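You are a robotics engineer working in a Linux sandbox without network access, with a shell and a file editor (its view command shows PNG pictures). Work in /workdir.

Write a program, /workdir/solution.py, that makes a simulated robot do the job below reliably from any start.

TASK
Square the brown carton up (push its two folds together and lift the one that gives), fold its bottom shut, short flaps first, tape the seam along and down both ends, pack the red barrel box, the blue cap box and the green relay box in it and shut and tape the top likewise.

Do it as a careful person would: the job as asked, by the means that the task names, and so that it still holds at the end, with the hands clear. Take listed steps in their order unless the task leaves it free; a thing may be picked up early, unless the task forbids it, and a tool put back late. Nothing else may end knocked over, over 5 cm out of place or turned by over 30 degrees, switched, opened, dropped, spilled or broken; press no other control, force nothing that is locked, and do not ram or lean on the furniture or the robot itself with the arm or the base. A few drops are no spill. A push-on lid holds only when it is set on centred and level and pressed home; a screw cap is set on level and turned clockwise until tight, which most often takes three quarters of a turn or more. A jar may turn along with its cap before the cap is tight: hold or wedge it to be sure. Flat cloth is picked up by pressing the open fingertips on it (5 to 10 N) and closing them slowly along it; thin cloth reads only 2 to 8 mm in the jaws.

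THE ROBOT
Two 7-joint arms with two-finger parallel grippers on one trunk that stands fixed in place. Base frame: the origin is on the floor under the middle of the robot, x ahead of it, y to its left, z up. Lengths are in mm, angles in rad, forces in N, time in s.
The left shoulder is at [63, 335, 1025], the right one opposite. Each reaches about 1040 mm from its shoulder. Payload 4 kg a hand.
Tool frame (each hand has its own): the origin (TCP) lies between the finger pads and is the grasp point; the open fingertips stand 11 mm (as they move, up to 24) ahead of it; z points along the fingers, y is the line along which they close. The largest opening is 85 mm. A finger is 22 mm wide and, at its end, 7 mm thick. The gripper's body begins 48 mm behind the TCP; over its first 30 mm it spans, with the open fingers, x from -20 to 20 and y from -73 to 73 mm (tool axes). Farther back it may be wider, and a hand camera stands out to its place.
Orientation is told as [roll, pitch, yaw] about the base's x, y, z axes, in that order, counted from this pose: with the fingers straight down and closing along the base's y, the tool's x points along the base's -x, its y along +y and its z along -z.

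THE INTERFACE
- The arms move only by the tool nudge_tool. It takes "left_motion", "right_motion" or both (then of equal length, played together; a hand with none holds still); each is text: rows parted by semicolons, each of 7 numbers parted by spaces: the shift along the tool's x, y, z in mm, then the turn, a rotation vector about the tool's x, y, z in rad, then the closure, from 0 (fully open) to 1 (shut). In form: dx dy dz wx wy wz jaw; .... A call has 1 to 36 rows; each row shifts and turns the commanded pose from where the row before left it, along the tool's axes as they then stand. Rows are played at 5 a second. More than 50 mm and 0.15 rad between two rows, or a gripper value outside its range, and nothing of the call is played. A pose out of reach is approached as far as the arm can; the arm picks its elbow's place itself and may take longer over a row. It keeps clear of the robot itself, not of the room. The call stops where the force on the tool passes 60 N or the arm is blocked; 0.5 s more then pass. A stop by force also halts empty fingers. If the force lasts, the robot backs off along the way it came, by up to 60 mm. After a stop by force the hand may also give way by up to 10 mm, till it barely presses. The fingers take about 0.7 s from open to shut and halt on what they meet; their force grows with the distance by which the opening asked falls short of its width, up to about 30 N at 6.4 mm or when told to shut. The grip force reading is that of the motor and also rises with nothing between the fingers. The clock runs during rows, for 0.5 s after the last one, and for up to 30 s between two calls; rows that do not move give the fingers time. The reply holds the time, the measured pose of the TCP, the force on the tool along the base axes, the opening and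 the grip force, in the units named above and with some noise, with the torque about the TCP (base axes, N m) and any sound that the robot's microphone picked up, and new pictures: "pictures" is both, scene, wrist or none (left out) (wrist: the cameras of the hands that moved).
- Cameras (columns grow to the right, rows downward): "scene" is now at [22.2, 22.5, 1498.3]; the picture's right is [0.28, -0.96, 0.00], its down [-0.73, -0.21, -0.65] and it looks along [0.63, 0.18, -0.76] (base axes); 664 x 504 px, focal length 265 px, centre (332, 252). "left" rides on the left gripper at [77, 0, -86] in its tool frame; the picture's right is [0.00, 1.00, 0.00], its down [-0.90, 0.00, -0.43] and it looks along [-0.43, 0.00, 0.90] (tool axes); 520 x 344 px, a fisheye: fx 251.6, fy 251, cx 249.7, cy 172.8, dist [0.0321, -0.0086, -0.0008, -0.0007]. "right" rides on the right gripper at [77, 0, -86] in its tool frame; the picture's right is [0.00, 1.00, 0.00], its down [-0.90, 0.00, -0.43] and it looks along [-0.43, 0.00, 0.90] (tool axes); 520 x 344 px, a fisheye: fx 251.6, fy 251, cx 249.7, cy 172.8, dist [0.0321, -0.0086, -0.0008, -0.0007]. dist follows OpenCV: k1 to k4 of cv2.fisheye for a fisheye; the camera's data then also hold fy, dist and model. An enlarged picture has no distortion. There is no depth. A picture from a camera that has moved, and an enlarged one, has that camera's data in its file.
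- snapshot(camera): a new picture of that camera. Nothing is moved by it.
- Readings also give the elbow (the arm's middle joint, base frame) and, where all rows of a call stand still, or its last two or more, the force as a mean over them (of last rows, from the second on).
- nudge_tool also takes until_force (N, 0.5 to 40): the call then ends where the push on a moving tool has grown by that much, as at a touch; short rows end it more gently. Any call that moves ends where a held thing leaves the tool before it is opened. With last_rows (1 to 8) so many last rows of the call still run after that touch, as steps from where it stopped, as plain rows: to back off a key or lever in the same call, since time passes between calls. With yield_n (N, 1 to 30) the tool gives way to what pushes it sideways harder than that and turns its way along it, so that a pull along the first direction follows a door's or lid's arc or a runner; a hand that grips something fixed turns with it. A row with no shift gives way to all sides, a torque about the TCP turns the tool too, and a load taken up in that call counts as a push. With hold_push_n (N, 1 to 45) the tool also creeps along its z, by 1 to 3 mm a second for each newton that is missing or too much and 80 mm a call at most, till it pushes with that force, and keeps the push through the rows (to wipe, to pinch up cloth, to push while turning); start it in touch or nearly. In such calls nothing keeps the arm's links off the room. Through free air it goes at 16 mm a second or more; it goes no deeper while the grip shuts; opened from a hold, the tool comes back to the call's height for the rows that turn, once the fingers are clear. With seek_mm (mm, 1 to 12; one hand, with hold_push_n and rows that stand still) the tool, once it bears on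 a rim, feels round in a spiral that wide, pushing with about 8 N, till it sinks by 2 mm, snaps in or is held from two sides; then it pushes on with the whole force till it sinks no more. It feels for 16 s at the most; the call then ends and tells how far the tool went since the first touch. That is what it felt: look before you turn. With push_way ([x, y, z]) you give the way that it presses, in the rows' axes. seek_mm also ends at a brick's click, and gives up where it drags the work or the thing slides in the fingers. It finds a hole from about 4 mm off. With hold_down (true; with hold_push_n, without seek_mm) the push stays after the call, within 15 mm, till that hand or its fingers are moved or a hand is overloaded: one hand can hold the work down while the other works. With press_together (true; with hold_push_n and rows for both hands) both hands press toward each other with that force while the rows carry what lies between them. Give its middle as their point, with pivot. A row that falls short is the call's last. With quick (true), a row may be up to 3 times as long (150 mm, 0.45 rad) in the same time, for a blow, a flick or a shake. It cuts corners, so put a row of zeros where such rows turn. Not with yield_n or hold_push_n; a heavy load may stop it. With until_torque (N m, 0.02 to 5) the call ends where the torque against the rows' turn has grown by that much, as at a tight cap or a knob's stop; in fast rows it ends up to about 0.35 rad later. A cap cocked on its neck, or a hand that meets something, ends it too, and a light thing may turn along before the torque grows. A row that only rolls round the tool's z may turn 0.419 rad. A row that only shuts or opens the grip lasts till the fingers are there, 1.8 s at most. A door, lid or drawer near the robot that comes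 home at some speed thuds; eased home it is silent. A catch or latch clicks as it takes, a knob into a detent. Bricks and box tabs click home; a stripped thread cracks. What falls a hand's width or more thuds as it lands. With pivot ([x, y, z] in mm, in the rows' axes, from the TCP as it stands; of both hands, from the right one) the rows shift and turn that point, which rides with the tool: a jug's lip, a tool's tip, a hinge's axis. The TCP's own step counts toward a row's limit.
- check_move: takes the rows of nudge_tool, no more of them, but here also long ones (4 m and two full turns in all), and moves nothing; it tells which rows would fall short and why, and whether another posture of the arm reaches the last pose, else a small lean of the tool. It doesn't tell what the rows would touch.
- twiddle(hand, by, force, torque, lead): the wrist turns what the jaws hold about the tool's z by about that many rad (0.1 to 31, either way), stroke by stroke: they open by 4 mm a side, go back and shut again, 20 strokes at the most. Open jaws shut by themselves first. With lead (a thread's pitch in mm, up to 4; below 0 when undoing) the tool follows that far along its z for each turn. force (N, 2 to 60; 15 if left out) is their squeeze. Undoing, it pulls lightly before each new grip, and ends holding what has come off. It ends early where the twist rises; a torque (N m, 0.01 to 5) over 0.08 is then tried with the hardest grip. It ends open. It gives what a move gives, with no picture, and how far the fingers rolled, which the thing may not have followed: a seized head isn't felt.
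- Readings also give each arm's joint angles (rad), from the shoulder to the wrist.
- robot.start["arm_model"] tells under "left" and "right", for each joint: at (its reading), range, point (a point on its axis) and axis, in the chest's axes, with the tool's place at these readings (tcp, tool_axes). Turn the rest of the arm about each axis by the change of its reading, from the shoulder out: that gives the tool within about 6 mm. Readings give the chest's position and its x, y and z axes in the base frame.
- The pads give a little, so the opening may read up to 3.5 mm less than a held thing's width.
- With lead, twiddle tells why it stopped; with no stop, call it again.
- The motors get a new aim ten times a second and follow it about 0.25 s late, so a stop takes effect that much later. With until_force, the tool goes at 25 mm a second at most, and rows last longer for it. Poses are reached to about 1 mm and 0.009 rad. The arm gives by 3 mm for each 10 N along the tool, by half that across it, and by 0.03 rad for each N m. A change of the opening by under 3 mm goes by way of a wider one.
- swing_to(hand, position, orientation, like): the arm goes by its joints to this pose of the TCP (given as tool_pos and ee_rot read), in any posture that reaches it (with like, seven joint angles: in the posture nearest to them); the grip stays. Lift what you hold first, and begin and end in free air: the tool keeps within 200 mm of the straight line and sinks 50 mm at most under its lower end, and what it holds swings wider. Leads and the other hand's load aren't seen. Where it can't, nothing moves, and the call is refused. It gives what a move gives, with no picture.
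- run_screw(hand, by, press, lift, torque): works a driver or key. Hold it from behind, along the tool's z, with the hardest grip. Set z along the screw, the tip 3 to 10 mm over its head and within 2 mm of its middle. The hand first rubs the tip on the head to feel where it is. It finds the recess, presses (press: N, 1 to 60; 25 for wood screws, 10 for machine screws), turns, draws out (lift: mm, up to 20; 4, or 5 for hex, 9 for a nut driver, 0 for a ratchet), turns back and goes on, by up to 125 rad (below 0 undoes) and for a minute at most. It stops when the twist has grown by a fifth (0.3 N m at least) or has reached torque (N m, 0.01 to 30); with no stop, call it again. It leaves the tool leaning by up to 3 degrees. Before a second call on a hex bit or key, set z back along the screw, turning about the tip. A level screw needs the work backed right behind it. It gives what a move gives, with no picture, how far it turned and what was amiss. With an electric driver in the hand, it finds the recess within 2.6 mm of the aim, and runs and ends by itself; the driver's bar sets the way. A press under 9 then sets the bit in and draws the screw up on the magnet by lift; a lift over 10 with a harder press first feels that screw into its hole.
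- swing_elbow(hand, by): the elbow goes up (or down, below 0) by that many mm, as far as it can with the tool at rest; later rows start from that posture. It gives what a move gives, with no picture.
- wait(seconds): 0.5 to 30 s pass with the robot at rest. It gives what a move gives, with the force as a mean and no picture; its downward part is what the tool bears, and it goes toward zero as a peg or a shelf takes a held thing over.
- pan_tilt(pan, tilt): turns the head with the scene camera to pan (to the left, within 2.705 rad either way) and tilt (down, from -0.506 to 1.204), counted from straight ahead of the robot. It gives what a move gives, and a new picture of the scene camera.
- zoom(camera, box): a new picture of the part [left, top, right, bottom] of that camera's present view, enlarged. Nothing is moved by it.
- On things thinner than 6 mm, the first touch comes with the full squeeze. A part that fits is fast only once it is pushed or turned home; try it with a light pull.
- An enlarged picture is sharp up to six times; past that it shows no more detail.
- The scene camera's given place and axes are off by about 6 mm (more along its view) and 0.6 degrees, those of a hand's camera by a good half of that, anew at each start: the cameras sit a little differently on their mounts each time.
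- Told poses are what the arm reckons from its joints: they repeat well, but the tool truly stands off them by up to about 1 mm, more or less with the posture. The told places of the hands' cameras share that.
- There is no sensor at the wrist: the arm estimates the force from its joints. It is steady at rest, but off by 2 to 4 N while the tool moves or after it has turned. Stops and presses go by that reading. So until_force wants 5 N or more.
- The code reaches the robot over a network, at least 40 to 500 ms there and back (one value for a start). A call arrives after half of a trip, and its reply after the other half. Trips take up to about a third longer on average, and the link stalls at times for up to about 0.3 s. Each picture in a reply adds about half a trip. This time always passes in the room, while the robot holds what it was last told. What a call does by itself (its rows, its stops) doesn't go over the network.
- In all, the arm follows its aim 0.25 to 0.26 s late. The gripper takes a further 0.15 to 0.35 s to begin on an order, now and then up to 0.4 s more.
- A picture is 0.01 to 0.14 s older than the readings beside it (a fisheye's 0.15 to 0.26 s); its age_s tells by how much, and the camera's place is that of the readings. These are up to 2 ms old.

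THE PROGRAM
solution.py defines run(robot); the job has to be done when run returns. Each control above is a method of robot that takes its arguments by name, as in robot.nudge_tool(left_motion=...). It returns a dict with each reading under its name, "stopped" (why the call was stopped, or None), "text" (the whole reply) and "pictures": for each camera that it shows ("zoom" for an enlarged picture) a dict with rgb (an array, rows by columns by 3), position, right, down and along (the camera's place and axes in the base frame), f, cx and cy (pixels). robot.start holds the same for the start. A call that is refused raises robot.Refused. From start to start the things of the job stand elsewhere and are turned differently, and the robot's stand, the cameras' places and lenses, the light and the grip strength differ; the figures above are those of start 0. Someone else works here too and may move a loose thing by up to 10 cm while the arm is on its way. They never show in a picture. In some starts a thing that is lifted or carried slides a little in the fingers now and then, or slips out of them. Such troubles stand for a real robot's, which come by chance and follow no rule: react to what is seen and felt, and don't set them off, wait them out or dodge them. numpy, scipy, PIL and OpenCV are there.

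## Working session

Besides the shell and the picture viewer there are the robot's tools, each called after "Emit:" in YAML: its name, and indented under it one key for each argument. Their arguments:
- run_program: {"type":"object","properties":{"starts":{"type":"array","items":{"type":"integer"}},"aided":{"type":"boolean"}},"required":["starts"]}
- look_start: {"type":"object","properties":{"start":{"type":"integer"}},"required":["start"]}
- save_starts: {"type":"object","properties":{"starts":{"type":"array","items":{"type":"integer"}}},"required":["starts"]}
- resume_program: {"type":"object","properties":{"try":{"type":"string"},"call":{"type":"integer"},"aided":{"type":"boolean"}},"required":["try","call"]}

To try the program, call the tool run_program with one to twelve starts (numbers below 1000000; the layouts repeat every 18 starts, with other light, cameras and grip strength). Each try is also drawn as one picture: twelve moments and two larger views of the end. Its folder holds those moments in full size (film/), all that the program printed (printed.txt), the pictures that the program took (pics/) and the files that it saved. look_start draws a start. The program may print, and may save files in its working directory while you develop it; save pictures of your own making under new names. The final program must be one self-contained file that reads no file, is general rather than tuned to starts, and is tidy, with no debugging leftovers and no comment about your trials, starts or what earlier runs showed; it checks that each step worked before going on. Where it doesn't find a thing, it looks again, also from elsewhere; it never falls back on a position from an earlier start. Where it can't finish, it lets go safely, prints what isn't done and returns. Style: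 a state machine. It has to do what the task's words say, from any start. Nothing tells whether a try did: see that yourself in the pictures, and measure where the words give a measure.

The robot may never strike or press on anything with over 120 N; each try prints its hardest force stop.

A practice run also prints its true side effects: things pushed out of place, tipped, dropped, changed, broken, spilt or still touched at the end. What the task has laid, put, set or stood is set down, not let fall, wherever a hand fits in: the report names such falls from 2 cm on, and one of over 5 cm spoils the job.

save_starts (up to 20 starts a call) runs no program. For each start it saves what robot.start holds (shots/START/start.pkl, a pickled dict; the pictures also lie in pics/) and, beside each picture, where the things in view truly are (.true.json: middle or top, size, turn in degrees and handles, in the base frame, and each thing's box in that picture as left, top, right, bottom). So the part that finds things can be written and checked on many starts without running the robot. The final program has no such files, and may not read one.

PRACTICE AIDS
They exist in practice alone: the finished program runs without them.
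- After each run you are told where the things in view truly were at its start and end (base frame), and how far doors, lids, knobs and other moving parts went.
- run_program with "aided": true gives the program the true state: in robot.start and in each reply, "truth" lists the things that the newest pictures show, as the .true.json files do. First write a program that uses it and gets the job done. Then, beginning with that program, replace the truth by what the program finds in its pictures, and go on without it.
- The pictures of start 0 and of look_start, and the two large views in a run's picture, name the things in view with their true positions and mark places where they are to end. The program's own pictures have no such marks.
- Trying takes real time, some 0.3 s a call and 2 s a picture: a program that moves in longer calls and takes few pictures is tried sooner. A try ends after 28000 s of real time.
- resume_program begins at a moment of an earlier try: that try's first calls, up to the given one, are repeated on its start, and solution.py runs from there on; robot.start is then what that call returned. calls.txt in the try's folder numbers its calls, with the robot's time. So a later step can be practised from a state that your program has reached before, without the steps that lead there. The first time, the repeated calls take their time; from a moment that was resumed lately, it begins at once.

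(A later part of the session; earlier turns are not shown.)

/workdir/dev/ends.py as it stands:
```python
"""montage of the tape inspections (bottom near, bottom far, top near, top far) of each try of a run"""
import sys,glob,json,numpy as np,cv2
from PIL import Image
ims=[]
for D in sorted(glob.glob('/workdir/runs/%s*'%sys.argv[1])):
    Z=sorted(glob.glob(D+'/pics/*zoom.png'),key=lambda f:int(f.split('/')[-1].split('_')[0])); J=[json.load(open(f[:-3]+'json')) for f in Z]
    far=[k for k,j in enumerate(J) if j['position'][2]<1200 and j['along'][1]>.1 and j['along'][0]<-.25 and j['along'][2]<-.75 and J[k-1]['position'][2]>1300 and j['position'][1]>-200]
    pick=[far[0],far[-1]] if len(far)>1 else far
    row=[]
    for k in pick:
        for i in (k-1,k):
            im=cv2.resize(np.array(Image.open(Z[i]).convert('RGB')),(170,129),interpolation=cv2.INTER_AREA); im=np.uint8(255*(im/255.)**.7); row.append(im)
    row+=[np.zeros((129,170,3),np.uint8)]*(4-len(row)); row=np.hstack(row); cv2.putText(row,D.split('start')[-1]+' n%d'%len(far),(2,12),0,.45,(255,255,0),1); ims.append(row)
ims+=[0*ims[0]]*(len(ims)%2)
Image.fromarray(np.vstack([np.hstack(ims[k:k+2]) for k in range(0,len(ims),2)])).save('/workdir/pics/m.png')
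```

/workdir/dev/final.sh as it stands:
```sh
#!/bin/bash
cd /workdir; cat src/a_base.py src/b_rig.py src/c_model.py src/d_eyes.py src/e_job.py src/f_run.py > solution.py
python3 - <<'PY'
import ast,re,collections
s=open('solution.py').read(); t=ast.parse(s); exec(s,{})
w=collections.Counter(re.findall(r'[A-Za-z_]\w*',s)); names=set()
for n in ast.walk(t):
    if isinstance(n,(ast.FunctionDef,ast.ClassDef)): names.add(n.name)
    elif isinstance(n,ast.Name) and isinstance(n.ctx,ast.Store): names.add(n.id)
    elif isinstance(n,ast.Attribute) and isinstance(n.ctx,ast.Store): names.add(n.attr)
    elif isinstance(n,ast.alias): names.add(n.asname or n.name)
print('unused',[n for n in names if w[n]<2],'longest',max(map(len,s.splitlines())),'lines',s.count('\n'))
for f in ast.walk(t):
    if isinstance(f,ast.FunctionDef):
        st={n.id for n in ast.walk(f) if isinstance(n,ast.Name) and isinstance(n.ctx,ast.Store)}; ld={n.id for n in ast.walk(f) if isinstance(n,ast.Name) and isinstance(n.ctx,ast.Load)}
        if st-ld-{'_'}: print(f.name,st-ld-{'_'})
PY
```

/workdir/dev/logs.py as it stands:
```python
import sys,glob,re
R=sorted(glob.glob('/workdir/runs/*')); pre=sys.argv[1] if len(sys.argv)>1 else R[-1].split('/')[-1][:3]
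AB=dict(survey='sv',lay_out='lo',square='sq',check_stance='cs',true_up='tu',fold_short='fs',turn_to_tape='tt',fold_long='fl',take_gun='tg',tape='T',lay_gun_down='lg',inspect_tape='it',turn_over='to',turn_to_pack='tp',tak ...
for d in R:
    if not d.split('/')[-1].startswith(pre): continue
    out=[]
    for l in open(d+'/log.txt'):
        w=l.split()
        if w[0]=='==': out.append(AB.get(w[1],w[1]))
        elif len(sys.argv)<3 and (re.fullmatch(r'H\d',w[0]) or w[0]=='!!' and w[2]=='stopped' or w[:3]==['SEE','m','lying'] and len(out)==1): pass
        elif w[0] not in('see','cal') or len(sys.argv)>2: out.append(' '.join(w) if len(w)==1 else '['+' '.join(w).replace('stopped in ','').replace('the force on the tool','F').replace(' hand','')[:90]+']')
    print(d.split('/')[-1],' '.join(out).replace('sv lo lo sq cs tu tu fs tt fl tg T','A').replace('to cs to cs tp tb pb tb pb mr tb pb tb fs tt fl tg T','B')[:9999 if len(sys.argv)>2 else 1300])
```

Emit:
resume_program:
  try: "096_start0"
  call: 181
  aided: true

```text
start 0: the program ran to its end; ended at 564 s after 68 calls; force stops 0; side effects: none; picture: runs/097_start0/film.png
truly, at the start (base frame, mm): brown carton middle [595.0, 85.0, 742.0], turned -90.0 degrees; red barrel box middle [557.0, 268.0, 755.0], turned 126.0 degrees; brown carton inside top [553.0, 85.0, 818.0], turned -90.0 degrees; blue cap box middle [609.0, 408.0, 758.0], turned -42.0 degrees; green relay box middle [746.0, 320.0, 756.0], turned -67.0 degrees; brown carton back bottom flap middle [509.0, -65.0, 751.0], turned to 0.0 degrees (shut 90.0, open 0.0); brown carton front bottom flap middle [509.0, 85.0, 742.0], turned to 0.0 degrees (shut 90.0, open 0.0); brown carton left bottom flap middle [513.0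, 120.0, 748.0], turned to 0.0 degrees (shut 90.0, open 0.0); brown carton left wall middle [595.0, 120.0, 748.0], turned to 2.0 degrees (shut 90.0, open 0.0); brown carton back wall middle [595.0, -65.0, 751.0], turned to 178.0 degrees (shut 90.0, open 0.0); brown carton left top flap middle [677.0, 120.0, 748.0], turned to 0.0 degrees (shut 90.0, open 0.0); brown carton front top flap middle [681.0, 85.0, 742.0], turned to 0.0 degrees (shut 90.0, open 0.0); brown carton back top flap middle [681.0, -65.0, 751.0], turned to 0.0 degrees (shut 90.0, open 0.0)
truly, at the end (base frame, mm): brown carton middle [516.0, 32.0, 864.0], turned -178.0 degrees; red barrel box middle [557.0, 268.0, 755.0], turned 126.0 degrees; brown carton inside top [518.0, -45.0, 906.0], turned -178.0 degrees; blue cap box middle [609.0, 408.0, 758.0], turned -42.0 degrees; green relay box middle [746.0, 320.0, 756.0], turned -67.0 degrees; brown carton back bottom flap middle [514.0, -92.0, 935.0], turned to 53.3 degrees (shut 90.0, open 0.0); brown carton back wall middle [515.0, -122.0, 864.0], turned to 92.2 degrees (shut 90.0, open 0.0); brown carton right bottom flap middle [442.0, -49.0, 909.0], turned to 89.3 degrees (shut 90.0, open 0.0); brown carton right wall middle [404.0, -49.0, 864.0], turned to 87.8 degrees (shut 90.0, open 0.0); red tape gun middle [608.0, -330.0, 769.0], turned 9.0 degrees; brown carton front bottom flap middle [517.0, 1.0, 935.0], turned to 53.3 degrees (shut 90.0, open 0.0); brown carton left bottom flap middle [589.0, -42.0, 907.0], turned to 91.3 degrees (shut 90.0, open 0.0); brown carton back top flap middle [515.0, -121.0, 778.0], turned to 1.0 degrees (shut 90.0, open 0.0); brown carton left wall middle [627.0, -42.0, 864.0], turned to 87.8 degrees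 (shut 90.0, open 0.0); brown carton right top flap middle [404.0, -48.0, 782.0], turned to 0.0 degrees (shut 90.0, open 0.0); wide-bore barrel middle [600.0, -560.0, 752.0], turned -90.0 degrees
truly, parts that move: brown carton back bottom flap turns from 90 (shut) to 0 (open) degrees: 0 at the start, 0 to 90.3 on the way, 53.3 at the end; brown carton front bottom flap turns from 90 (shut) to 0 (open) degrees: 0 at the start, -0.5 to 90.3 on the way, 53.3 at the end; brown carton left bottom flap turns from 90 (shut) to 0 (open) degrees: 0 at the start, -0.1 to 151.6 on the way, 91.3 at the end; brown carton left wall turns from 90 (shut) to 0 (open) degrees: 2 at the start, 2 to 135 on the way, 87.8 at the end; brown carton back wall turns from 90 (shut) to 0 (open) degrees: 178 at the start, 45 to 178 on the way, 92.2 at the end; brown carton left top flap turns from 90 (shut) to 0 (open) degrees: 0 at the start, 0 to 0 on the way, 0 at the end; brown carton front top flap turns from 90 (shut) to 0 (open) degrees: 0 at the start, 0 to 1.2 on the way, 1.2 at the end; brown carton back top flap turns from 90 (shut) to 0 (open) degrees: 0 at the start, 0 to 1.4 on the way, 1 at the end
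```

```bash
cd /workdir && python3 dev/logs.py 097; dev/final.sh; python3 dev/legs.py 095; cp pics/m.png pics/legs.png; python3 dev/ends.py 095
```

```text
097_start0 fg [SEE m orange 554,-174,185,117,25 m0.25 e-20,5,-8] [SEE m orange 554,-174,186,118,25 m0.24 e-20,5,-7] [SEE m orange 564,-179,-163,273,53 m0.09 e-10,0,4] [G 564,-179,-163,273,53] [SEE c orange 562,-178,-163,273,53 m0.09 e-12,1,4] [INHAND red tape -115,-15,18 tilt 90 @201 fetch_gun:18/put:3 w35] fg [G 604,-315,-65,270,-21] [INHAND red tape 16,-17,-10 tilt 90 @217 fetch_gun:18/put:3 w34] fg [G 605,-329,10,270,-21] tip_gun fg [G 620,-445,-8,0,0] [INHAND red tape 10,0,-20 tilt 1 @242 fetch_gun:18/put:3 w22] fg [SEE m orange 601,-326,8,0,2 m0.07 e-7,4,-1] [G 606,-329,9,0,0] it
unused [] longest 120 lines 1587
```

View /workdir/pics/legs.png

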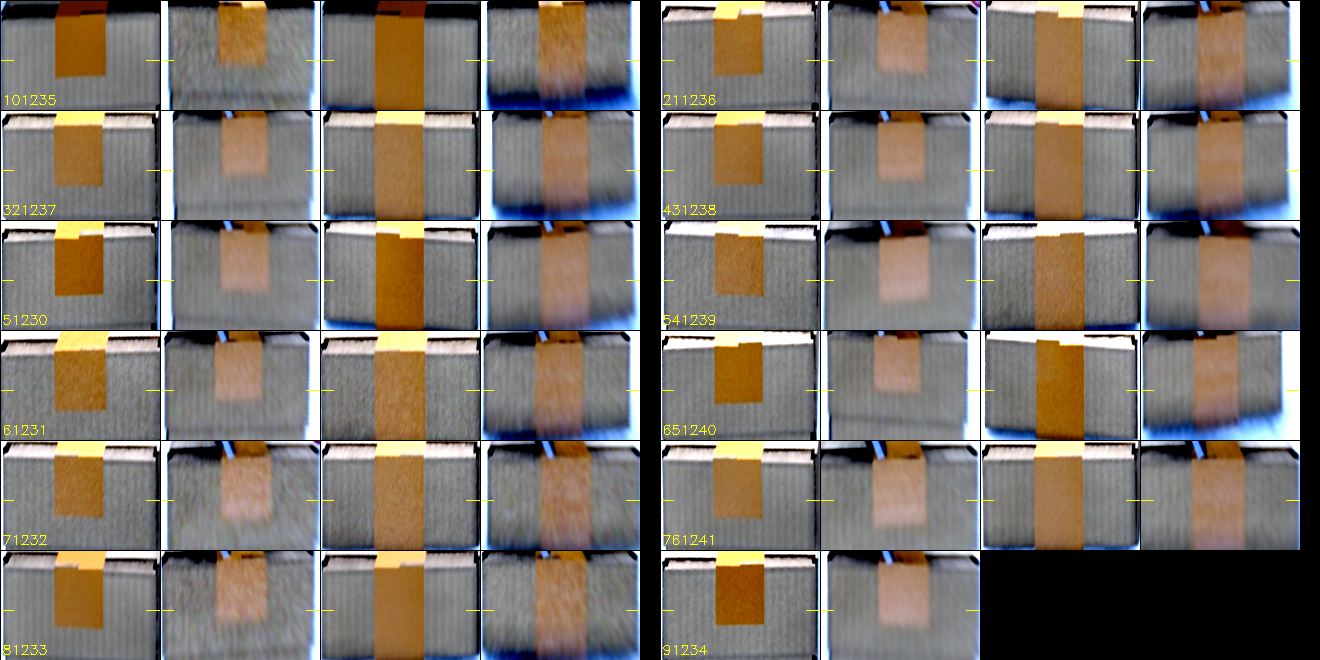

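View /workdir/pics/m.png

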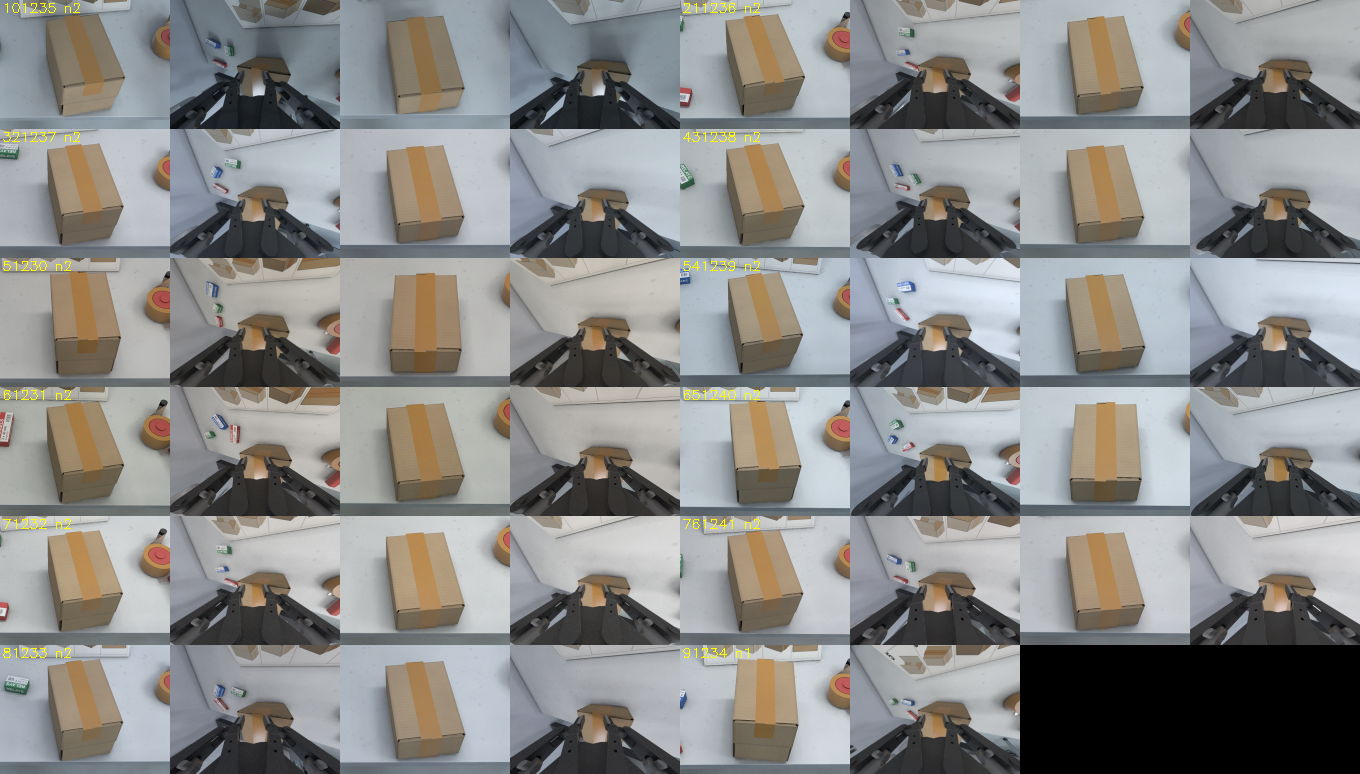

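Emit:
run_program:
  starts: [91234,4006]

```text
start 91234: the program ran to its end; ended at 1214 s after 491 calls; force stops 0; side effects: none; picture: runs/098_start91234/film.png
truly, at the start (base frame, mm): brown carton middle [626.0, -5.0, 742.0], turned -75.0 degrees; red barrel box middle [527.0, 199.0, 755.0], turned -140.0 degrees; brown carton inside top [586.0, -16.0, 818.0], turned -75.0 degrees; blue cap box middle [683.0, 193.0, 758.0], turned 76.0 degrees; green relay box middle [681.0, 364.0, 756.0], turned 117.0 degrees; brown carton back bottom flap middle [583.0, -172.0, 751.0], turned to 0.0 degrees (shut 90.0, open 0.0); brown carton back wall middle [666.0, -149.0, 751.0], turned to 178.0 degrees (shut 90.0, open 0.0); brown carton front bottom flap middle [543.0, -28.0, 742.0], turned to 0.0 degrees (shut 90.0, open 0.0); brown carton left bottom flap middle [537.0, 7.0, 748.0], turned to 0.0 degrees (shut 90.0, open 0.0); brown carton left wall middle [617.0, 29.0, 748.0], turned to 2.0 degrees (shut 90.0, open 0.0); red tape gun middle [659.0, -381.0, 769.0], turned 10.0 degrees; brown carton back top flap middle [749.0, -126.0, 751.0], turned to 0.0 degrees (shut 90.0, open 0.0); brown carton left top flap middle [696.0, 51.0, 748.0], turned to 0.0 degrees (shut 90.0, open 0.0); brown carton front top flap middle [709.0, 18.0, 742.0], turned to 0.0 degrees (shut 90.0, open 0.0)
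truly, at the end (base frame, mm): brown carton middle [587.0, -5.0, 790.0], turned -10.0 degrees; red barrel box middle [498.0, -67.0, 762.0], turned 82.0 degrees; brown carton inside top [574.0, -81.0, 748.0], turned -10.0 degrees; blue cap box middle [654.0, -91.0, 765.0], turned -100.0 degrees; green relay box middle [575.0, -79.0, 760.0], turned -99.0 degrees; brown carton back top flap middle [569.0, -119.0, 838.0], turned to 90.2 degrees (shut 90.0, open 0.0); brown carton back wall middle [563.0, -157.0, 790.0], turned to 90.7 degrees (shut 90.0, open 0.0); brown carton left top flap middle [503.0, -68.0, 834.0], turned to 90.0 degrees (shut 90.0, open 0.0); red tape gun middle [662.0, -382.0, 769.0], turned 10.0 degrees; brown carton left wall middle [465.0, -62.0, 790.0], turned to 89.3 degrees (shut 90.0, open 0.0); brown carton right top flap middle [648.0, -94.0, 834.0], turned to 90.0 degrees (shut 90.0, open 0.0); brown carton front top flap middle [581.0, -43.0, 838.0], turned to 90.3 degrees (shut 90.0, open 0.0); brown carton back bottom flap middle [569.0, -119.0, 742.0], turned to 90.0 degrees (shut 90.0, open 0.0)
truly, parts that move: brown carton back bottom flap turns from 90 (shut) to 0 (open) degrees: 0 at the start, 0 to 90.5 on the way, 90 at the end; brown carton back wall turns from 90 (shut) to 0 (open) degrees: 178 at the start, 45 to 178 on the way, 90.7 at the end; brown carton front bottom flap turns from 90 (shut) to 0 (open) degrees: 0 at the start, -0.1 to 90.4 on the way, 90 at the end; brown carton left bottom flap turns from 90 (shut) to 0 (open) degrees: 0 at the start, -0.3 to 142.7 on the way, 89.7 at the end; brown carton left wall turns from 90 (shut) to 0 (open) degrees: 2 at the start, 2 to 135 on the way, 89.3 at the end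; brown carton back top flap turns from 90 (shut) to 0 (open) degrees: 0 at the start, -1.5 to 90.3 on the way, 90.2 at the end; brown carton left top flap turns from 90 (shut) to 0 (open) degrees: 0 at the start, 0 to 126.7 on the way, 90 at the end; brown carton front top flap turns from 90 (shut) to 0 (open) degrees: 0 at the start, -1.7 to 90.3 on the way, 90.3 at the end

start 4006: the program ran to its end; ended at 1150 s after 493 calls; force stops 0; side effects: none; picture: runs/098_start4006/film.png
truly, at the start (base frame, mm): brown carton middle [626.0, -5.0, 742.0], turned -75.0 degrees; red barrel box middle [527.0, 199.0, 755.0], turned -140.0 degrees; brown carton inside top [586.0, -16.0, 818.0], turned -75.0 degrees; blue cap box middle [683.0, 193.0, 758.0], turned 76.0 degrees; green relay box middle [681.0, 364.0, 756.0], turned 117.0 degrees; brown carton back bottom flap middle [583.0, -172.0, 751.0], turned to 0.0 degrees (shut 90.0, open 0.0); brown carton front bottom flap middle [543.0, -28.0, 742.0], turned to 0.0 degrees (shut 90.0, open 0.0); brown carton left bottom flap middle [537.0, 7.0, 748.0], turned to 0.0 degrees (shut 90.0, open 0.0); brown carton back wall middle [666.0, -149.0, 751.0], turned to 178.0 degrees (shut 90.0, open 0.0); brown carton left wall middle [617.0, 29.0, 748.0], turned to 2.0 degrees (shut 90.0, open 0.0); brown carton left top flap middle [696.0, 51.0, 748.0], turned to 0.0 degrees (shut 90.0, open 0.0); brown carton back top flap middle [749.0, -126.0, 751.0], turned to 0.0 degrees (shut 90.0, open 0.0); brown carton front top flap middle [709.0, 18.0, 742.0], turned to 0.0 degrees (shut 90.0, open 0.0)
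truly, at the end (base frame, mm): brown carton middle [588.0, -8.0, 790.0], turned -9.0 degrees; red barrel box middle [500.0, -71.0, 762.0], turned 83.0 degrees; brown carton inside top [576.0, -84.0, 748.0], turned -9.0 degrees; blue cap box middle [656.0, -96.0, 765.0], turned -100.0 degrees; green relay box middle [578.0, -84.0, 760.0], turned -99.0 degrees; brown carton back top flap middle [572.0, -122.0, 838.0], turned to 90.2 degrees (shut 90.0, open 0.0); brown carton back wall middle [565.0, -160.0, 790.0], turned to 90.8 degrees (shut 90.0, open 0.0); brown carton left top flap middle [504.0, -72.0, 834.0], turned to 90.0 degrees (shut 90.0, open 0.0); red tape gun middle [663.0, -381.0, 769.0], turned 10.0 degrees; brown carton left wall middle [466.0, -66.0, 790.0], turned to 89.2 degrees (shut 90.0, open 0.0); brown carton right top flap middle [650.0, -96.0, 834.0], turned to 90.0 degrees (shut 90.0, open 0.0); brown carton front top flap middle [582.0, -46.0, 838.0], turned to 90.3 degrees (shut 90.0, open 0.0); brown carton back bottom flap middle [572.0, -122.0, 742.0], turned to 90.0 degrees (shut 90.0, open 0.0); brown carton left bottom flap middle [504.0, -72.0, 745.0], turned to 89.7 degrees (shut 90.0, open 0.0)
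truly, parts that move: brown carton back bottom flap turns from 90 (shut) to 0 (open) degrees: 0 at the start, -0.2 to 90.5 on the way, 90 at the end; brown carton front bottom flap turns from 90 (shut) to 0 (open) degrees: 0 at the start, -0.1 to 90.4 on the way, 90 at the end; brown carton left bottom flap turns from 90 (shut) to 0 (open) degrees: 0 at the start, -0.2 to 144.4 on the way, 89.7 at the end; brown carton back wall turns from 90 (shut) to 0 (open) degrees: 178 at the start, 45 to 178 on the way, 90.8 at the end; brown carton left wall turns from 90 (shut) to 0 (open) degrees: 2 at the start, 2 to 135 on the way, 89.2 at the end; brown carton left top flap turns from 90 (shut) to 0 (open) degrees: 0 at the start, 0 to 126.1 on the way, 90 at the end; brown carton back top flap turns from 90 (shut) to 0 (open) degrees: 0 at the start, -1.6 to 90.3 on the way, 90.2 at the end; brown carton front top flap turns from 90 (shut) to 0 (open) degrees: 0 at the start, -1.5 to 90.3 on the way, 90.3 at the end
```

```bash
cd /workdir && cp -r src bak/src098 && cp solution.py bak/solution098.py
```

```text
(no output)
```

Emit:
run_program:
  starts: [7201,7204,7205,7207,7208,7209,7210,7211,7214,7215,7216,7218]

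```text
start 7201: the program ran to its end; ended at 1181 s after 500 calls; force stops 0; side effects: none; picture: runs/099_start7201/film.png
truly, at the start (base frame, mm): brown carton middle [529.0, 109.0, 742.0], turned -77.0 degrees; red barrel box middle [394.0, 294.0, 755.0], turned 75.0 degrees; brown carton inside top [488.0, 100.0, 818.0], turned -77.0 degrees; blue cap box middle [565.0, 398.0, 758.0], turned -170.0 degrees; green relay box middle [695.0, 322.0, 756.0], turned 142.0 degrees; brown carton back bottom flap middle [478.0, -56.0, 751.0], turned to 0.0 degrees (shut 90.0, open 0.0); brown carton front bottom flap middle [445.0, 90.0, 742.0], turned to 0.0 degrees (shut 90.0, open 0.0); brown carton left bottom flap middle [441.0, 125.0, 748.0], turned to 0.0 degrees (shut 90.0, open 0.0); brown carton back wall middle [562.0, -37.0, 751.0], turned to 178.0 degrees (shut 90.0, open 0.0); brown carton left wall middle [521.0, 143.0, 748.0], turned to 2.0 degrees (shut 90.0, open 0.0); brown carton back top flap middle [647.0, -18.0, 751.0], turned to 0.0 degrees (shut 90.0, open 0.0); brown carton front top flap middle [613.0, 128.0, 742.0], turned to 0.0 degrees (shut 90.0, open 0.0); brown carton left top flap middle [602.0, 161.0, 748.0], turned to 0.0 degrees (shut 90.0, open 0.0); leaflet middle [787.0, 38.0, 873.0], turned -79.0 degrees
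truly, at the end (base frame, mm): brown carton middle [404.0, -14.0, 790.0], turned 14.0 degrees; red barrel box middle [348.0, -105.0, 762.0], turned -74.0 degrees; brown carton inside top [423.0, -88.0, 748.0], turned 14.0 degrees; blue cap box middle [501.0, -68.0, 765.0], turned 103.0 degrees; green relay box middle [425.0, -86.0, 760.0], turned 105.0 degrees; brown carton back top flap middle [433.0, -125.0, 838.0], turned to 90.2 degrees (shut 90.0, open 0.0); red tape gun middle [511.0, -378.0, 769.0], turned 10.0 degrees; brown carton back wall middle [443.0, -162.0, 790.0], turned to 90.5 degrees (shut 90.0, open 0.0); brown carton left top flap middle [352.0, -106.0, 834.0], turned to 90.0 degrees (shut 90.0, open 0.0); brown carton right top flap middle [495.0, -70.0, 834.0], turned to 90.0 degrees (shut 90.0, open 0.0); brown carton front top flap middle [413.0, -51.0, 838.0], turned to 90.3 degrees (shut 90.0, open 0.0); brown carton left wall middle [315.0, -115.0, 790.0], turned to 89.5 degrees (shut 90.0, open 0.0); brown carton back bottom flap middle [433.0, -125.0, 742.0], turned to 90.1 degrees (shut 90.0, open 0.0); brown carton right wall middle [532.0, -61.0, 790.0], turned to 89.5 degrees (shut 90.0, open 0.0); brown carton left bottom flap middle [352.0, -106.0, 745.0], turned to 89.8 degrees (shut 90.0, open 0.0); wide-bore barrel middle [500.0, -610.0, 752.0], turned -90.0 degrees
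truly, parts that move: brown carton back bottom flap turns from 90 (shut) to 0 (open) degrees: 0 at the start, -0.3 to 90.4 on the way, 90.1 at the end; brown carton front bottom flap turns from 90 (shut) to 0 (open) degrees: 0 at the start, 0 to 90.5 on the way, 90.1 at the end; brown carton left bottom flap turns from 90 (shut) to 0 (open) degrees: 0 at the start, -0.3 to 151.2 on the way, 89.8 at the end; brown carton back wall turns from 90 (shut) to 0 (open) degrees: 178 at the start, 45 to 178 on the way, 90.5 at the end; brown carton left wall turns from 90 (shut) to 0 (open) degrees: 2 at the start, 2 to 135 on the way, 89.5 at the end; brown carton back top flap turns from 90 (shut) to 0 (open) degrees: 0 at the start, -1.7 to 90.3 on the way, 90.2 at the end; brown carton front top flap turns from 90 (shut) to 0 (open) degrees: 0 at the start, -1.7 to 90.3 on the way, 90.3 at the end; brown carton left top flap turns from 90 (shut) to 0 (open) degrees: 0 at the start, 0 to 126.6 on the way, 90 at the end

start 7204: the program ran to its end; ended at 1313 s after 488 calls; force stops 0; side effects: none; picture: runs/099_start7204/film.png
truly, at the start (base frame, mm): brown carton middle [535.0, 33.0, 742.0], turned -113.0 degrees; red barrel box middle [441.0, 229.0, 755.0], turned 166.0 degrees; brown carton inside top [496.0, 50.0, 818.0], turned -113.0 degrees; blue cap box middle [605.0, 215.0, 758.0], turned 99.0 degrees; green relay box middle [744.0, 297.0, 756.0], turned -71.0 degrees; brown carton back wall middle [477.0, -104.0, 751.0], turned to 178.0 degrees (shut 90.0, open 0.0); brown carton back bottom flap middle [397.0, -71.0, 751.0], turned to 0.0 degrees (shut 90.0, open 0.0); brown carton back top flap middle [556.0, -138.0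, 751.0], turned to 0.0 degrees (shut 90.0, open 0.0); brown carton front bottom flap middle [456.0, 67.0, 742.0], turned to 0.0 degrees (shut 90.0, open 0.0); brown carton left wall middle [549.0, 66.0, 748.0], turned to 2.0 degrees (shut 90.0, open 0.0); brown carton left bottom flap middle [473.0, 98.0, 748.0], turned to 0.0 degrees (shut 90.0, open 0.0); brown carton front top flap middle [615.0, 0.0, 742.0], turned to 0.0 degrees (shut 90.0, open 0.0); brown carton left top flap middle [625.0, 34.0, 748.0], turned to 0.0 degrees (shut 90.0, open 0.0); leaflet middle [840.0, -31.0, 873.0], turned -83.0 degrees; red tape gun middle [559.0, -431.0, 769.0], turned 10.0 degrees
truly, at the end (base frame, mm): brown carton middle [465.0, -8.0, 790.0], turned 7.0 degrees; red barrel box middle [397.0, -91.0, 762.0], turned 98.0 degrees; brown carton inside top [474.0, -84.0, 748.0], turned 7.0 degrees; blue cap box middle [554.0, -71.0, 765.0], turned -83.0 degrees; green relay box middle [475.0, -82.0, 760.0], turned 97.0 degrees; brown carton back top flap middle [478.0, -122.0, 838.0], turned to 90.2 degrees (shut 90.0, open 0.0); brown carton back wall middle [483.0, -160.0, 790.0], turned to 90.0 degrees (shut 90.0, open 0.0); red tape gun middle [561.0, -429.0, 769.0], turned 10.0 degrees; brown carton left top flap middle [401.0, -93.0, 834.0], turned to 90.0 degrees (shut 90.0, open 0.0); brown carton right top flap middle [547.0, -75.0, 834.0], turned to 90.0 degrees (shut 90.0, open 0.0); brown carton front top flap middle [470.0, -46.0, 838.0], turned to 90.3 degrees (shut 90.0, open 0.0); brown carton left wall middle [363.0, -97.0, 790.0], turned to 90.0 degrees (shut 90.0, open 0.0); brown carton back bottom flap middle [478.0, -122.0, 742.0], turned to 90.0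 degrees (shut 90.0, open 0.0); brown carton left bottom flap middle [401.0, -93.0, 745.0], turned to 89.7 degrees (shut 90.0, open 0.0); brown carton right wall middle [585.0, -71.0, 790.0], turned to 90.0 degrees (shut 90.0, open 0.0)
truly, parts that move: brown carton back wall turns from 90 (shut) to 0 (open) degrees: 178 at the start, 45 to 178 on the way, 90 at the end; brown carton back bottom flap turns from 90 (shut) to 0 (open) degrees: 0 at the start, -0.2 to 90.5 on the way, 90 at the end; brown carton back top flap turns from 90 (shut) to 0 (open) degrees: 0 at the start, -1.3 to 90.3 on the way, 90.2 at the end; brown carton front bottom flap turns from 90 (shut) to 0 (open) degrees: 0 at the start, 0 to 90.5 on the way, 90 at the end; brown carton left wall turns from 90 (shut) to 0 (open) degrees: 2 at the start, 2 to 135 on the way, 90 at the end; brown carton left bottom flap turns from 90 (shut) to 0 (open) degrees: 0 at the start, -0.1 to 145.1 on the way, 89.7 at the end; brown carton front top flap turns from 90 (shut) to 0 (open) degrees: 0 at the start, -2.3 to 90.3 on the way, 90.3 at the end; brown carton left top flap turns from 90 (shut) to 0 (open) degrees: 0 at the start, 0 to 126.8 on the way, 90 at the end

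start 7205: the program ran to its end; ended at 1200 s after 506 calls; force stops 0; side effects: none; picture: runs/099_start7205/film.png
truly, at the start (base frame, mm): brown carton middle [495.0, -15.0, 742.0], turned -90.0 degrees; red barrel box middle [408.0, 259.0, 755.0], turned 60.0 degrees; brown carton inside top [453.0, -15.0, 818.0], turned -90.0 degrees; blue cap box middle [473.0, 152.0, 758.0], turned 174.0 degrees; green relay box middle [650.0, 190.0, 756.0], turned -86.0 degrees; brown carton back wall middle [495.0, -165.0, 751.0], turned to 178.0 degrees (shut 90.0, open 0.0); brown carton back bottom flap middle [409.0, -165.0, 751.0], turned to 0.0 degrees (shut 90.0, open 0.0); brown carton front bottom flap middle [409.0, -15.0, 742.0], turned to 0.0 degrees (shut 90.0, open 0.0); brown carton left bottom flap middle [413.0, 20.0, 748.0], turned to 0.0 degrees (shut 90.0, open 0.0); brown carton left wall middle [495.0, 20.0, 748.0], turned to 2.0 degrees (shut 90.0, open 0.0); brown carton back top flap middle [581.0, -165.0, 751.0], turned to 0.0 degrees (shut 90.0, open 0.0); brown carton front top flap middle [581.0, -15.0, 742.0], turned to 0.0 degrees (shut 90.0, open 0.0); brown carton left top flap middle [577.0, 20.0, 748.0], turned to 0.0 degrees (shut 90.0, open 0.0); leaflet middle [819.0, -90.0, 873.0], turned -90.0 degrees
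truly, at the end (base frame, mm): brown carton middle [405.0, -10.0, 790.0], turned 13.0 degrees; red barrel box middle [350.0, -101.0, 762.0], turned -75.0 degrees; brown carton inside top [423.0, -84.0, 748.0], turned 13.0 degrees; blue cap box middle [503.0, -64.0, 765.0], turned 102.0 degrees; green relay box middle [425.0, -83.0, 760.0], turned 104.0 degrees; brown carton back top flap middle [435.0, -121.0, 838.0], turned to 90.2 degrees (shut 90.0, open 0.0); red tape gun middle [511.0, -430.0, 769.0], turned 10.0 degrees; brown carton back wall middle [444.0, -158.0, 790.0], turned to 91.4 degrees (shut 90.0, open 0.0); brown carton left top flap middle [353.0, -100.0, 834.0], turned to 90.0 degrees (shut 90.0, open 0.0); brown carton right top flap middle [496.0, -67.0, 834.0], turned to 90.0 degrees (shut 90.0, open 0.0); brown carton front top flap middle [414.0, -47.0, 838.0], turned to 90.3 degrees (shut 90.0, open 0.0); brown carton left wall middle [316.0, -110.0, 790.0], turned to 88.6 degrees (shut 90.0, open 0.0); brown carton back bottom flap middle [435.0, -121.0, 742.0], turned to 90.0 degrees (shut 90.0, open 0.0); brown carton right wall middle [533.0, -58.0, 790.0], turned to 88.6 degrees (shut 90.0, open 0.0); brown carton left bottom flap middle [353.0, -100.0, 745.0], turned to 89.7 degrees (shut 90.0, open 0.0)
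truly, parts that move: brown carton back wall turns from 90 (shut) to 0 (open) degrees: 178 at the start, 45 to 178 on the way, 91.4 at the end; brown carton back bottom flap turns from 90 (shut) to 0 (open) degrees: 0 at the start, 0 to 90.4 on the way, 90 at the end; brown carton front bottom flap turns from 90 (shut) to 0 (open) degrees: 0 at the start, -0.1 to 90.4 on the way, 90 at the end; brown carton left bottom flap turns from 90 (shut) to 0 (open) degrees: 0 at the start, -0.2 to 144.5 on the way, 89.7 at the end; brown carton left wall turns from 90 (shut) to 0 (open) degrees: 2 at the start, 2 to 135 on the way, 88.6 at the end; brown carton back top flap turns from 90 (shut) to 0 (open) degrees: 0 at the start, -1.8 to 90.3 on the way, 90.2 at the end; brown carton front top flap turns from 90 (shut) to 0 (open) degrees: 0 at the start, -2.1 to 90.3 on the way, 90.3 at the end; brown carton left top flap turns from 90 (shut) to 0 (open) degrees: 0 at the start, 0 to 127.5 on the way, 90 at the end

start 7207: the program ran to its end; ended at 1438 s after 531 calls; force stops 0; side effects: none; picture: runs/099_start7207/film.png
truly, at the start (base frame, mm): brown carton middle [490.0, -67.0, 742.0], turned -98.0 degrees; red barrel box middle [333.0, 208.0, 755.0], turned 59.0 degrees; brown carton inside top [448.0, -62.0, 818.0], turned -98.0 degrees; blue cap box middle [597.0, 112.0, 758.0], turned -18.0 degrees; green relay box middle [452.0, 252.0, 756.0], turned -124.0 degrees; brown carton back wall middle [469.0, -216.0, 751.0], turned to 178.0 degrees (shut 90.0, open 0.0); brown carton back top flap middle [555.0, -228.0, 751.0], turned to 0.0 degrees (shut 90.0, open 0.0); brown carton back bottom flap middle [384.0, -204.0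, 751.0], turned to 0.0 degrees (shut 90.0, open 0.0); brown carton front top flap middle [575.0, -79.0, 742.0], turned to 0.0 degrees (shut 90.0, open 0.0); brown carton left wall middle [494.0, -33.0, 748.0], turned to 2.0 degrees (shut 90.0, open 0.0); brown carton left top flap middle [576.0, -44.0, 748.0], turned to 0.0 degrees (shut 90.0, open 0.0); brown carton front bottom flap middle [404.0, -56.0, 742.0], turned to 0.0 degrees (shut 90.0, open 0.0); brown carton left bottom flap middle [413.0, -22.0, 748.0], turned to 0.0 degrees (shut 90.0, open 0.0); red tape gun middle [459.0, -431.0, 769.0], turned 10.0 degrees; leaflet middle [791.0, -39.0, 873.0], turned -85.0 degrees
truly, at the end (base frame, mm): brown carton middle [342.0, -16.0, 790.0], turned 22.0 degrees; red barrel box middle [299.0, -113.0, 762.0], turned -67.0 degrees; brown carton inside top [371.0, -87.0, 748.0], turned 22.0 degrees; blue cap box middle [445.0, -54.0, 765.0], turned -69.0 degrees; green relay box middle [371.0, -83.0, 760.0], turned 113.0 degrees; red tape gun middle [462.0, -430.0, 769.0], turned 10.0 degrees; brown carton back top flap middle [389.0, -122.0, 838.0], turned to 90.2 degrees (shut 90.0, open 0.0); brown carton back wall middle [403.0, -157.0, 790.0], turned to 91.1 degrees (shut 90.0, open 0.0); brown carton left top flap middle [304.0, -114.0, 834.0], turned to 90.0 degrees (shut 90.0, open 0.0); brown carton right top flap middle [441.0, -59.0, 834.0], turned to 90.0 degrees (shut 90.0, open 0.0); brown carton front top flap middle [357.0, -51.0, 838.0], turned to 90.3 degrees (shut 90.0, open 0.0); brown carton left wall middle [269.0, -129.0, 790.0], turned to 88.9 degrees (shut 90.0, open 0.0); brown carton back bottom flap middle [389.0, -122.0, 742.0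], turned to 90.1 degrees (shut 90.0, open 0.0); brown carton right wall middle [476.0, -44.0, 790.0], turned to 88.9 degrees (shut 90.0, open 0.0); brown carton left bottom flap middle [304.0, -114.0, 745.0], turned to 89.8 degrees (shut 90.0, open 0.0)
truly, parts that move: brown carton back wall turns from 90 (shut) to 0 (open) degrees: 178 at the start, 45 to 178 on the way, 91.1 at the end; brown carton back top flap turns from 90 (shut) to 0 (open) degrees: 0 at the start, -1.2 to 90.3 on the way, 90.2 at the end; brown carton back bottom flap turns from 90 (shut) to 0 (open) degrees: 0 at the start, 0 to 90.4 on the way, 90.1 at the end; brown carton front top flap turns from 90 (shut) to 0 (open) degrees: 0 at the start, -2.4 to 90.4 on the way, 90.3 at the end; brown carton left wall turns from 90 (shut) to 0 (open) degrees: 2 at the start, 2 to 135 on the way, 88.9 at the end; brown carton left top flap turns from 90 (shut) to 0 (open) degrees: 0 at the start, 0 to 126.1 on the way, 90 at the end; brown carton front bottom flap turns from 90 (shut) to 0 (open) degrees: 0 at the start, -0.2 to 90.6 on the way, 90.1 at the end; brown carton left bottom flap turns from 90 (shut) to 0 (open) degrees: 0 at the start, -0.1 to 149.9 on the way, 89.8 at the end
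lay_gun_down: the load slipped out of the right hand
pack_box: the load slipped out of the left hand

start 7208: the program ran to its end; ended at 1189 s after 495 calls; force stops 0; side effects: none; picture: runs/099_start7208/film.png
truly, at the start (base frame, mm): brown carton middle [525.0, 50.0, 742.0], turned -117.0 degrees; red barrel box middle [365.0, 296.0, 755.0], turned 135.0 degrees; brown carton inside top [488.0, 69.0, 818.0], turned -117.0 degrees; blue cap box middle [455.0, 422.0, 758.0], turned -97.0 degrees; green relay box middle [561.0, 238.0, 756.0], turned 43.0 degrees; brown carton back bottom flap middle [380.0, -44.0, 751.0], turned to 0.0 degrees (shut 90.0, open 0.0); brown carton back wall middle [457.0, -84.0, 751.0], turned to 178.0 degrees (shut 90.0, open 0.0); brown carton front bottom flap middle [449.0, 89.0, 742.0], turned to 0.0 degrees (shut 90.0, open 0.0); brown carton back top flap middle [534.0, -123.0, 751.0], turned to 0.0 degrees (shut 90.0, open 0.0); brown carton left bottom flap middle [468.0, 118.0, 748.0], turned to 0.0 degrees (shut 90.0, open 0.0); brown carton left wall middle [542.0, 81.0, 748.0], turned to 2.0 degrees (shut 90.0, open 0.0); brown carton front top flap middle [602.0, 10.0, 742.0], turned to 0.0 degrees (shut 90.0, open 0.0); brown carton left top flap middle [615.0, 43.0, 748.0], turned to 0.0 degrees (shut 90.0, open 0.0); red tape gun middle [509.0, -331.0, 769.0], turned 10.0 degrees
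truly, at the end (base frame, mm): brown carton middle [405.0, 26.0, 790.0], turned 14.0 degrees; red barrel box middle [349.0, -65.0, 762.0], turned 105.0 degrees; brown carton inside top [424.0, -48.0, 748.0], turned 14.0 degrees; blue cap box middle [502.0, -26.0, 765.0], turned 104.0 degrees; green relay box middle [426.0, -46.0, 760.0], turned -76.0 degrees; red tape gun middle [515.0, -329.0, 769.0], turned 10.0 degrees; brown carton back top flap middle [436.0, -85.0, 838.0], turned to 90.2 degrees (shut 90.0, open 0.0); brown carton back wall middle [446.0, -122.0, 790.0], turned to 90.9 degrees (shut 90.0, open 0.0); brown carton left top flap middle [354.0, -66.0, 834.0], turned to 90.5 degrees (shut 90.0, open 0.0); wide-bore barrel middle [500.0, -560.0, 752.0], turned -90.0 degrees; brown carton right top flap middle [497.0, -30.0, 834.0], turned to 90.8 degrees (shut 90.0, open 0.0); brown carton left wall middle [317.0, -76.0, 790.0], turned to 89.1 degrees (shut 90.0, open 0.0); brown carton front top flap middle [415.0, -11.0, 838.0], turned to 90.4 degrees (shut 90.0, open 0.0); brown carton back bottom flap middle [436.0, -85.0, 742.0], turned to 90.1 degrees (shut 90.0, open 0.0); wide-bore barrel middle [430.0, -630.0, 752.0], turned -10.0 degrees
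truly, parts that move: brown carton back bottom flap turns from 90 (shut) to 0 (open) degrees: 0 at the start, 0 to 90.6 on the way, 90.1 at the end; brown carton back wall turns from 90 (shut) to 0 (open) degrees: 178 at the start, 45 to 178 on the way, 90.9 at the end; brown carton front bottom flap turns from 90 (shut) to 0 (open) degrees: 0 at the start, 0 to 90.6 on the way, 90.1 at the end; brown carton back top flap turns from 90 (shut) to 0 (open) degrees: 0 at the start, -1.4 to 90.4 on the way, 90.2 at the end; brown carton left bottom flap turns from 90 (shut) to 0 (open) degrees: 0 at the start, -0.3 to 155.5 on the way, 89.8 at the end; brown carton left wall turns from 90 (shut) to 0 (open) degrees: 2 at the start, 2 to 135 on the way, 89.1 at the end; brown carton front top flap turns from 90 (shut) to 0 (open) degrees: 0 at the start, -2.1 to 90.4 on the way, 90.4 at the end; brown carton left top flap turns from 90 (shut) to 0 (open) degrees: 0 at the start, 0 to 126.4 on the way, 90.5 at the end

start 7209: the program ran to its end; ended at 1125 s after 486 calls; force stops 0; side effects: none; picture: runs/099_start7209/film.png
truly, at the start (base frame, mm): brown carton middle [551.0, 53.0, 742.0], turned -79.0 degrees; red barrel box middle [478.0, 290.0, 755.0], turned 69.0 degrees; brown carton inside top [510.0, 45.0, 818.0], turned -79.0 degrees; blue cap box middle [631.0, 294.0, 758.0], turned 142.0 degrees; green relay box middle [708.0, 152.0, 756.0], turned 85.0 degrees; brown carton back bottom flap middle [495.0, -110.0, 751.0], turned to 0.0 degrees (shut 90.0, open 0.0); brown carton back wall middle [579.0, -94.0, 751.0], turned to 178.0 degrees (shut 90.0, open 0.0); brown carton back top flap middle [664.0, -78.0, 751.0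], turned to 0.0 degrees (shut 90.0, open 0.0); brown carton front bottom flap middle [466.0, 37.0, 742.0], turned to 0.0 degrees (shut 90.0, open 0.0); brown carton left bottom flap middle [464.0, 72.0, 748.0], turned to 0.0 degrees (shut 90.0, open 0.0); brown carton left wall middle [545.0, 88.0, 748.0], turned to 2.0 degrees (shut 90.0, open 0.0); brown carton front top flap middle [636.0, 70.0, 742.0], turned to 0.0 degrees (shut 90.0, open 0.0); brown carton left top flap middle [626.0, 103.0, 748.0], turned to 0.0 degrees (shut 90.0, open 0.0); red tape gun middle [559.0, -431.0, 769.0], turned 10.0 degrees; leaflet middle [905.0, 26.0, 873.0], turned -82.0 degrees
truly, at the end (base frame, mm): brown carton middle [466.0, -8.0, 790.0], turned 6.0 degrees; red barrel box middle [397.0, -92.0, 762.0], turned -82.0 degrees; brown carton inside top [475.0, -85.0, 748.0], turned 6.0 degrees; blue cap box middle [554.0, -74.0, 765.0], turned 95.0 degrees; green relay box middle [475.0, -85.0, 760.0], turned -83.0 degrees; brown carton back top flap middle [479.0, -123.0, 838.0], turned to 90.2 degrees (shut 90.0, open 0.0); brown carton back wall middle [483.0, -161.0, 790.0], turned to 89.9 degrees (shut 90.0, open 0.0); red tape gun middle [559.0, -430.0, 769.0], turned 11.0 degrees; brown carton left top flap middle [401.0, -93.0, 834.0], turned to 90.0 degrees (shut 90.0, open 0.0); brown carton right top flap middle [548.0, -76.0, 834.0], turned to 90.0 degrees (shut 90.0, open 0.0); brown carton front top flap middle [471.0, -46.0, 838.0], turned to 90.3 degrees (shut 90.0, open 0.0); brown carton left wall middle [364.0, -97.0, 790.0], turned to 90.1 degrees (shut 90.0, open 0.0); brown carton back bottom flap middle [479.0, -123.0, 742.0], turned to 90.0 degrees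 (shut 90.0, open 0.0); brown carton left bottom flap middle [401.0, -93.0, 745.0], turned to 89.7 degrees (shut 90.0, open 0.0); brown carton right wall middle [586.0, -72.0, 790.0], turned to 90.1 degrees (shut 90.0, open 0.0)
truly, parts that move: brown carton back bottom flap turns from 90 (shut) to 0 (open) degrees: 0 at the start, -0.2 to 90.5 on the way, 90 at the end; brown carton back wall turns from 90 (shut) to 0 (open) degrees: 178 at the start, 45 to 178 on the way, 89.9 at the end; brown carton back top flap turns from 90 (shut) to 0 (open) degrees: 0 at the start, -1.3 to 90.3 on the way, 90.2 at the end; brown carton front bottom flap turns from 90 (shut) to 0 (open) degrees: 0 at the start, -0.3 to 90.5 on the way, 90 at the end; brown carton left bottom flap turns from 90 (shut) to 0 (open) degrees: 0 at the start, -0.1 to 146.3 on the way, 89.7 at the end; brown carton left wall turns from 90 (shut) to 0 (open) degrees: 2 at the start, 2 to 135 on the way, 90.1 at the end; brown carton front top flap turns from 90 (shut) to 0 (open) degrees: 0 at the start, -2.6 to 90.3 on the way, 90.3 at the end; brown carton left top flap turns from 90 (shut) to 0 (open) degrees: 0 at the start, 0 to 127.1 on the way, 90 at the end

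start 7210: the program ran to its end; ended at 1150 s after 490 calls; force stops 0; side effects: none; picture: runs/099_start7210/film.png
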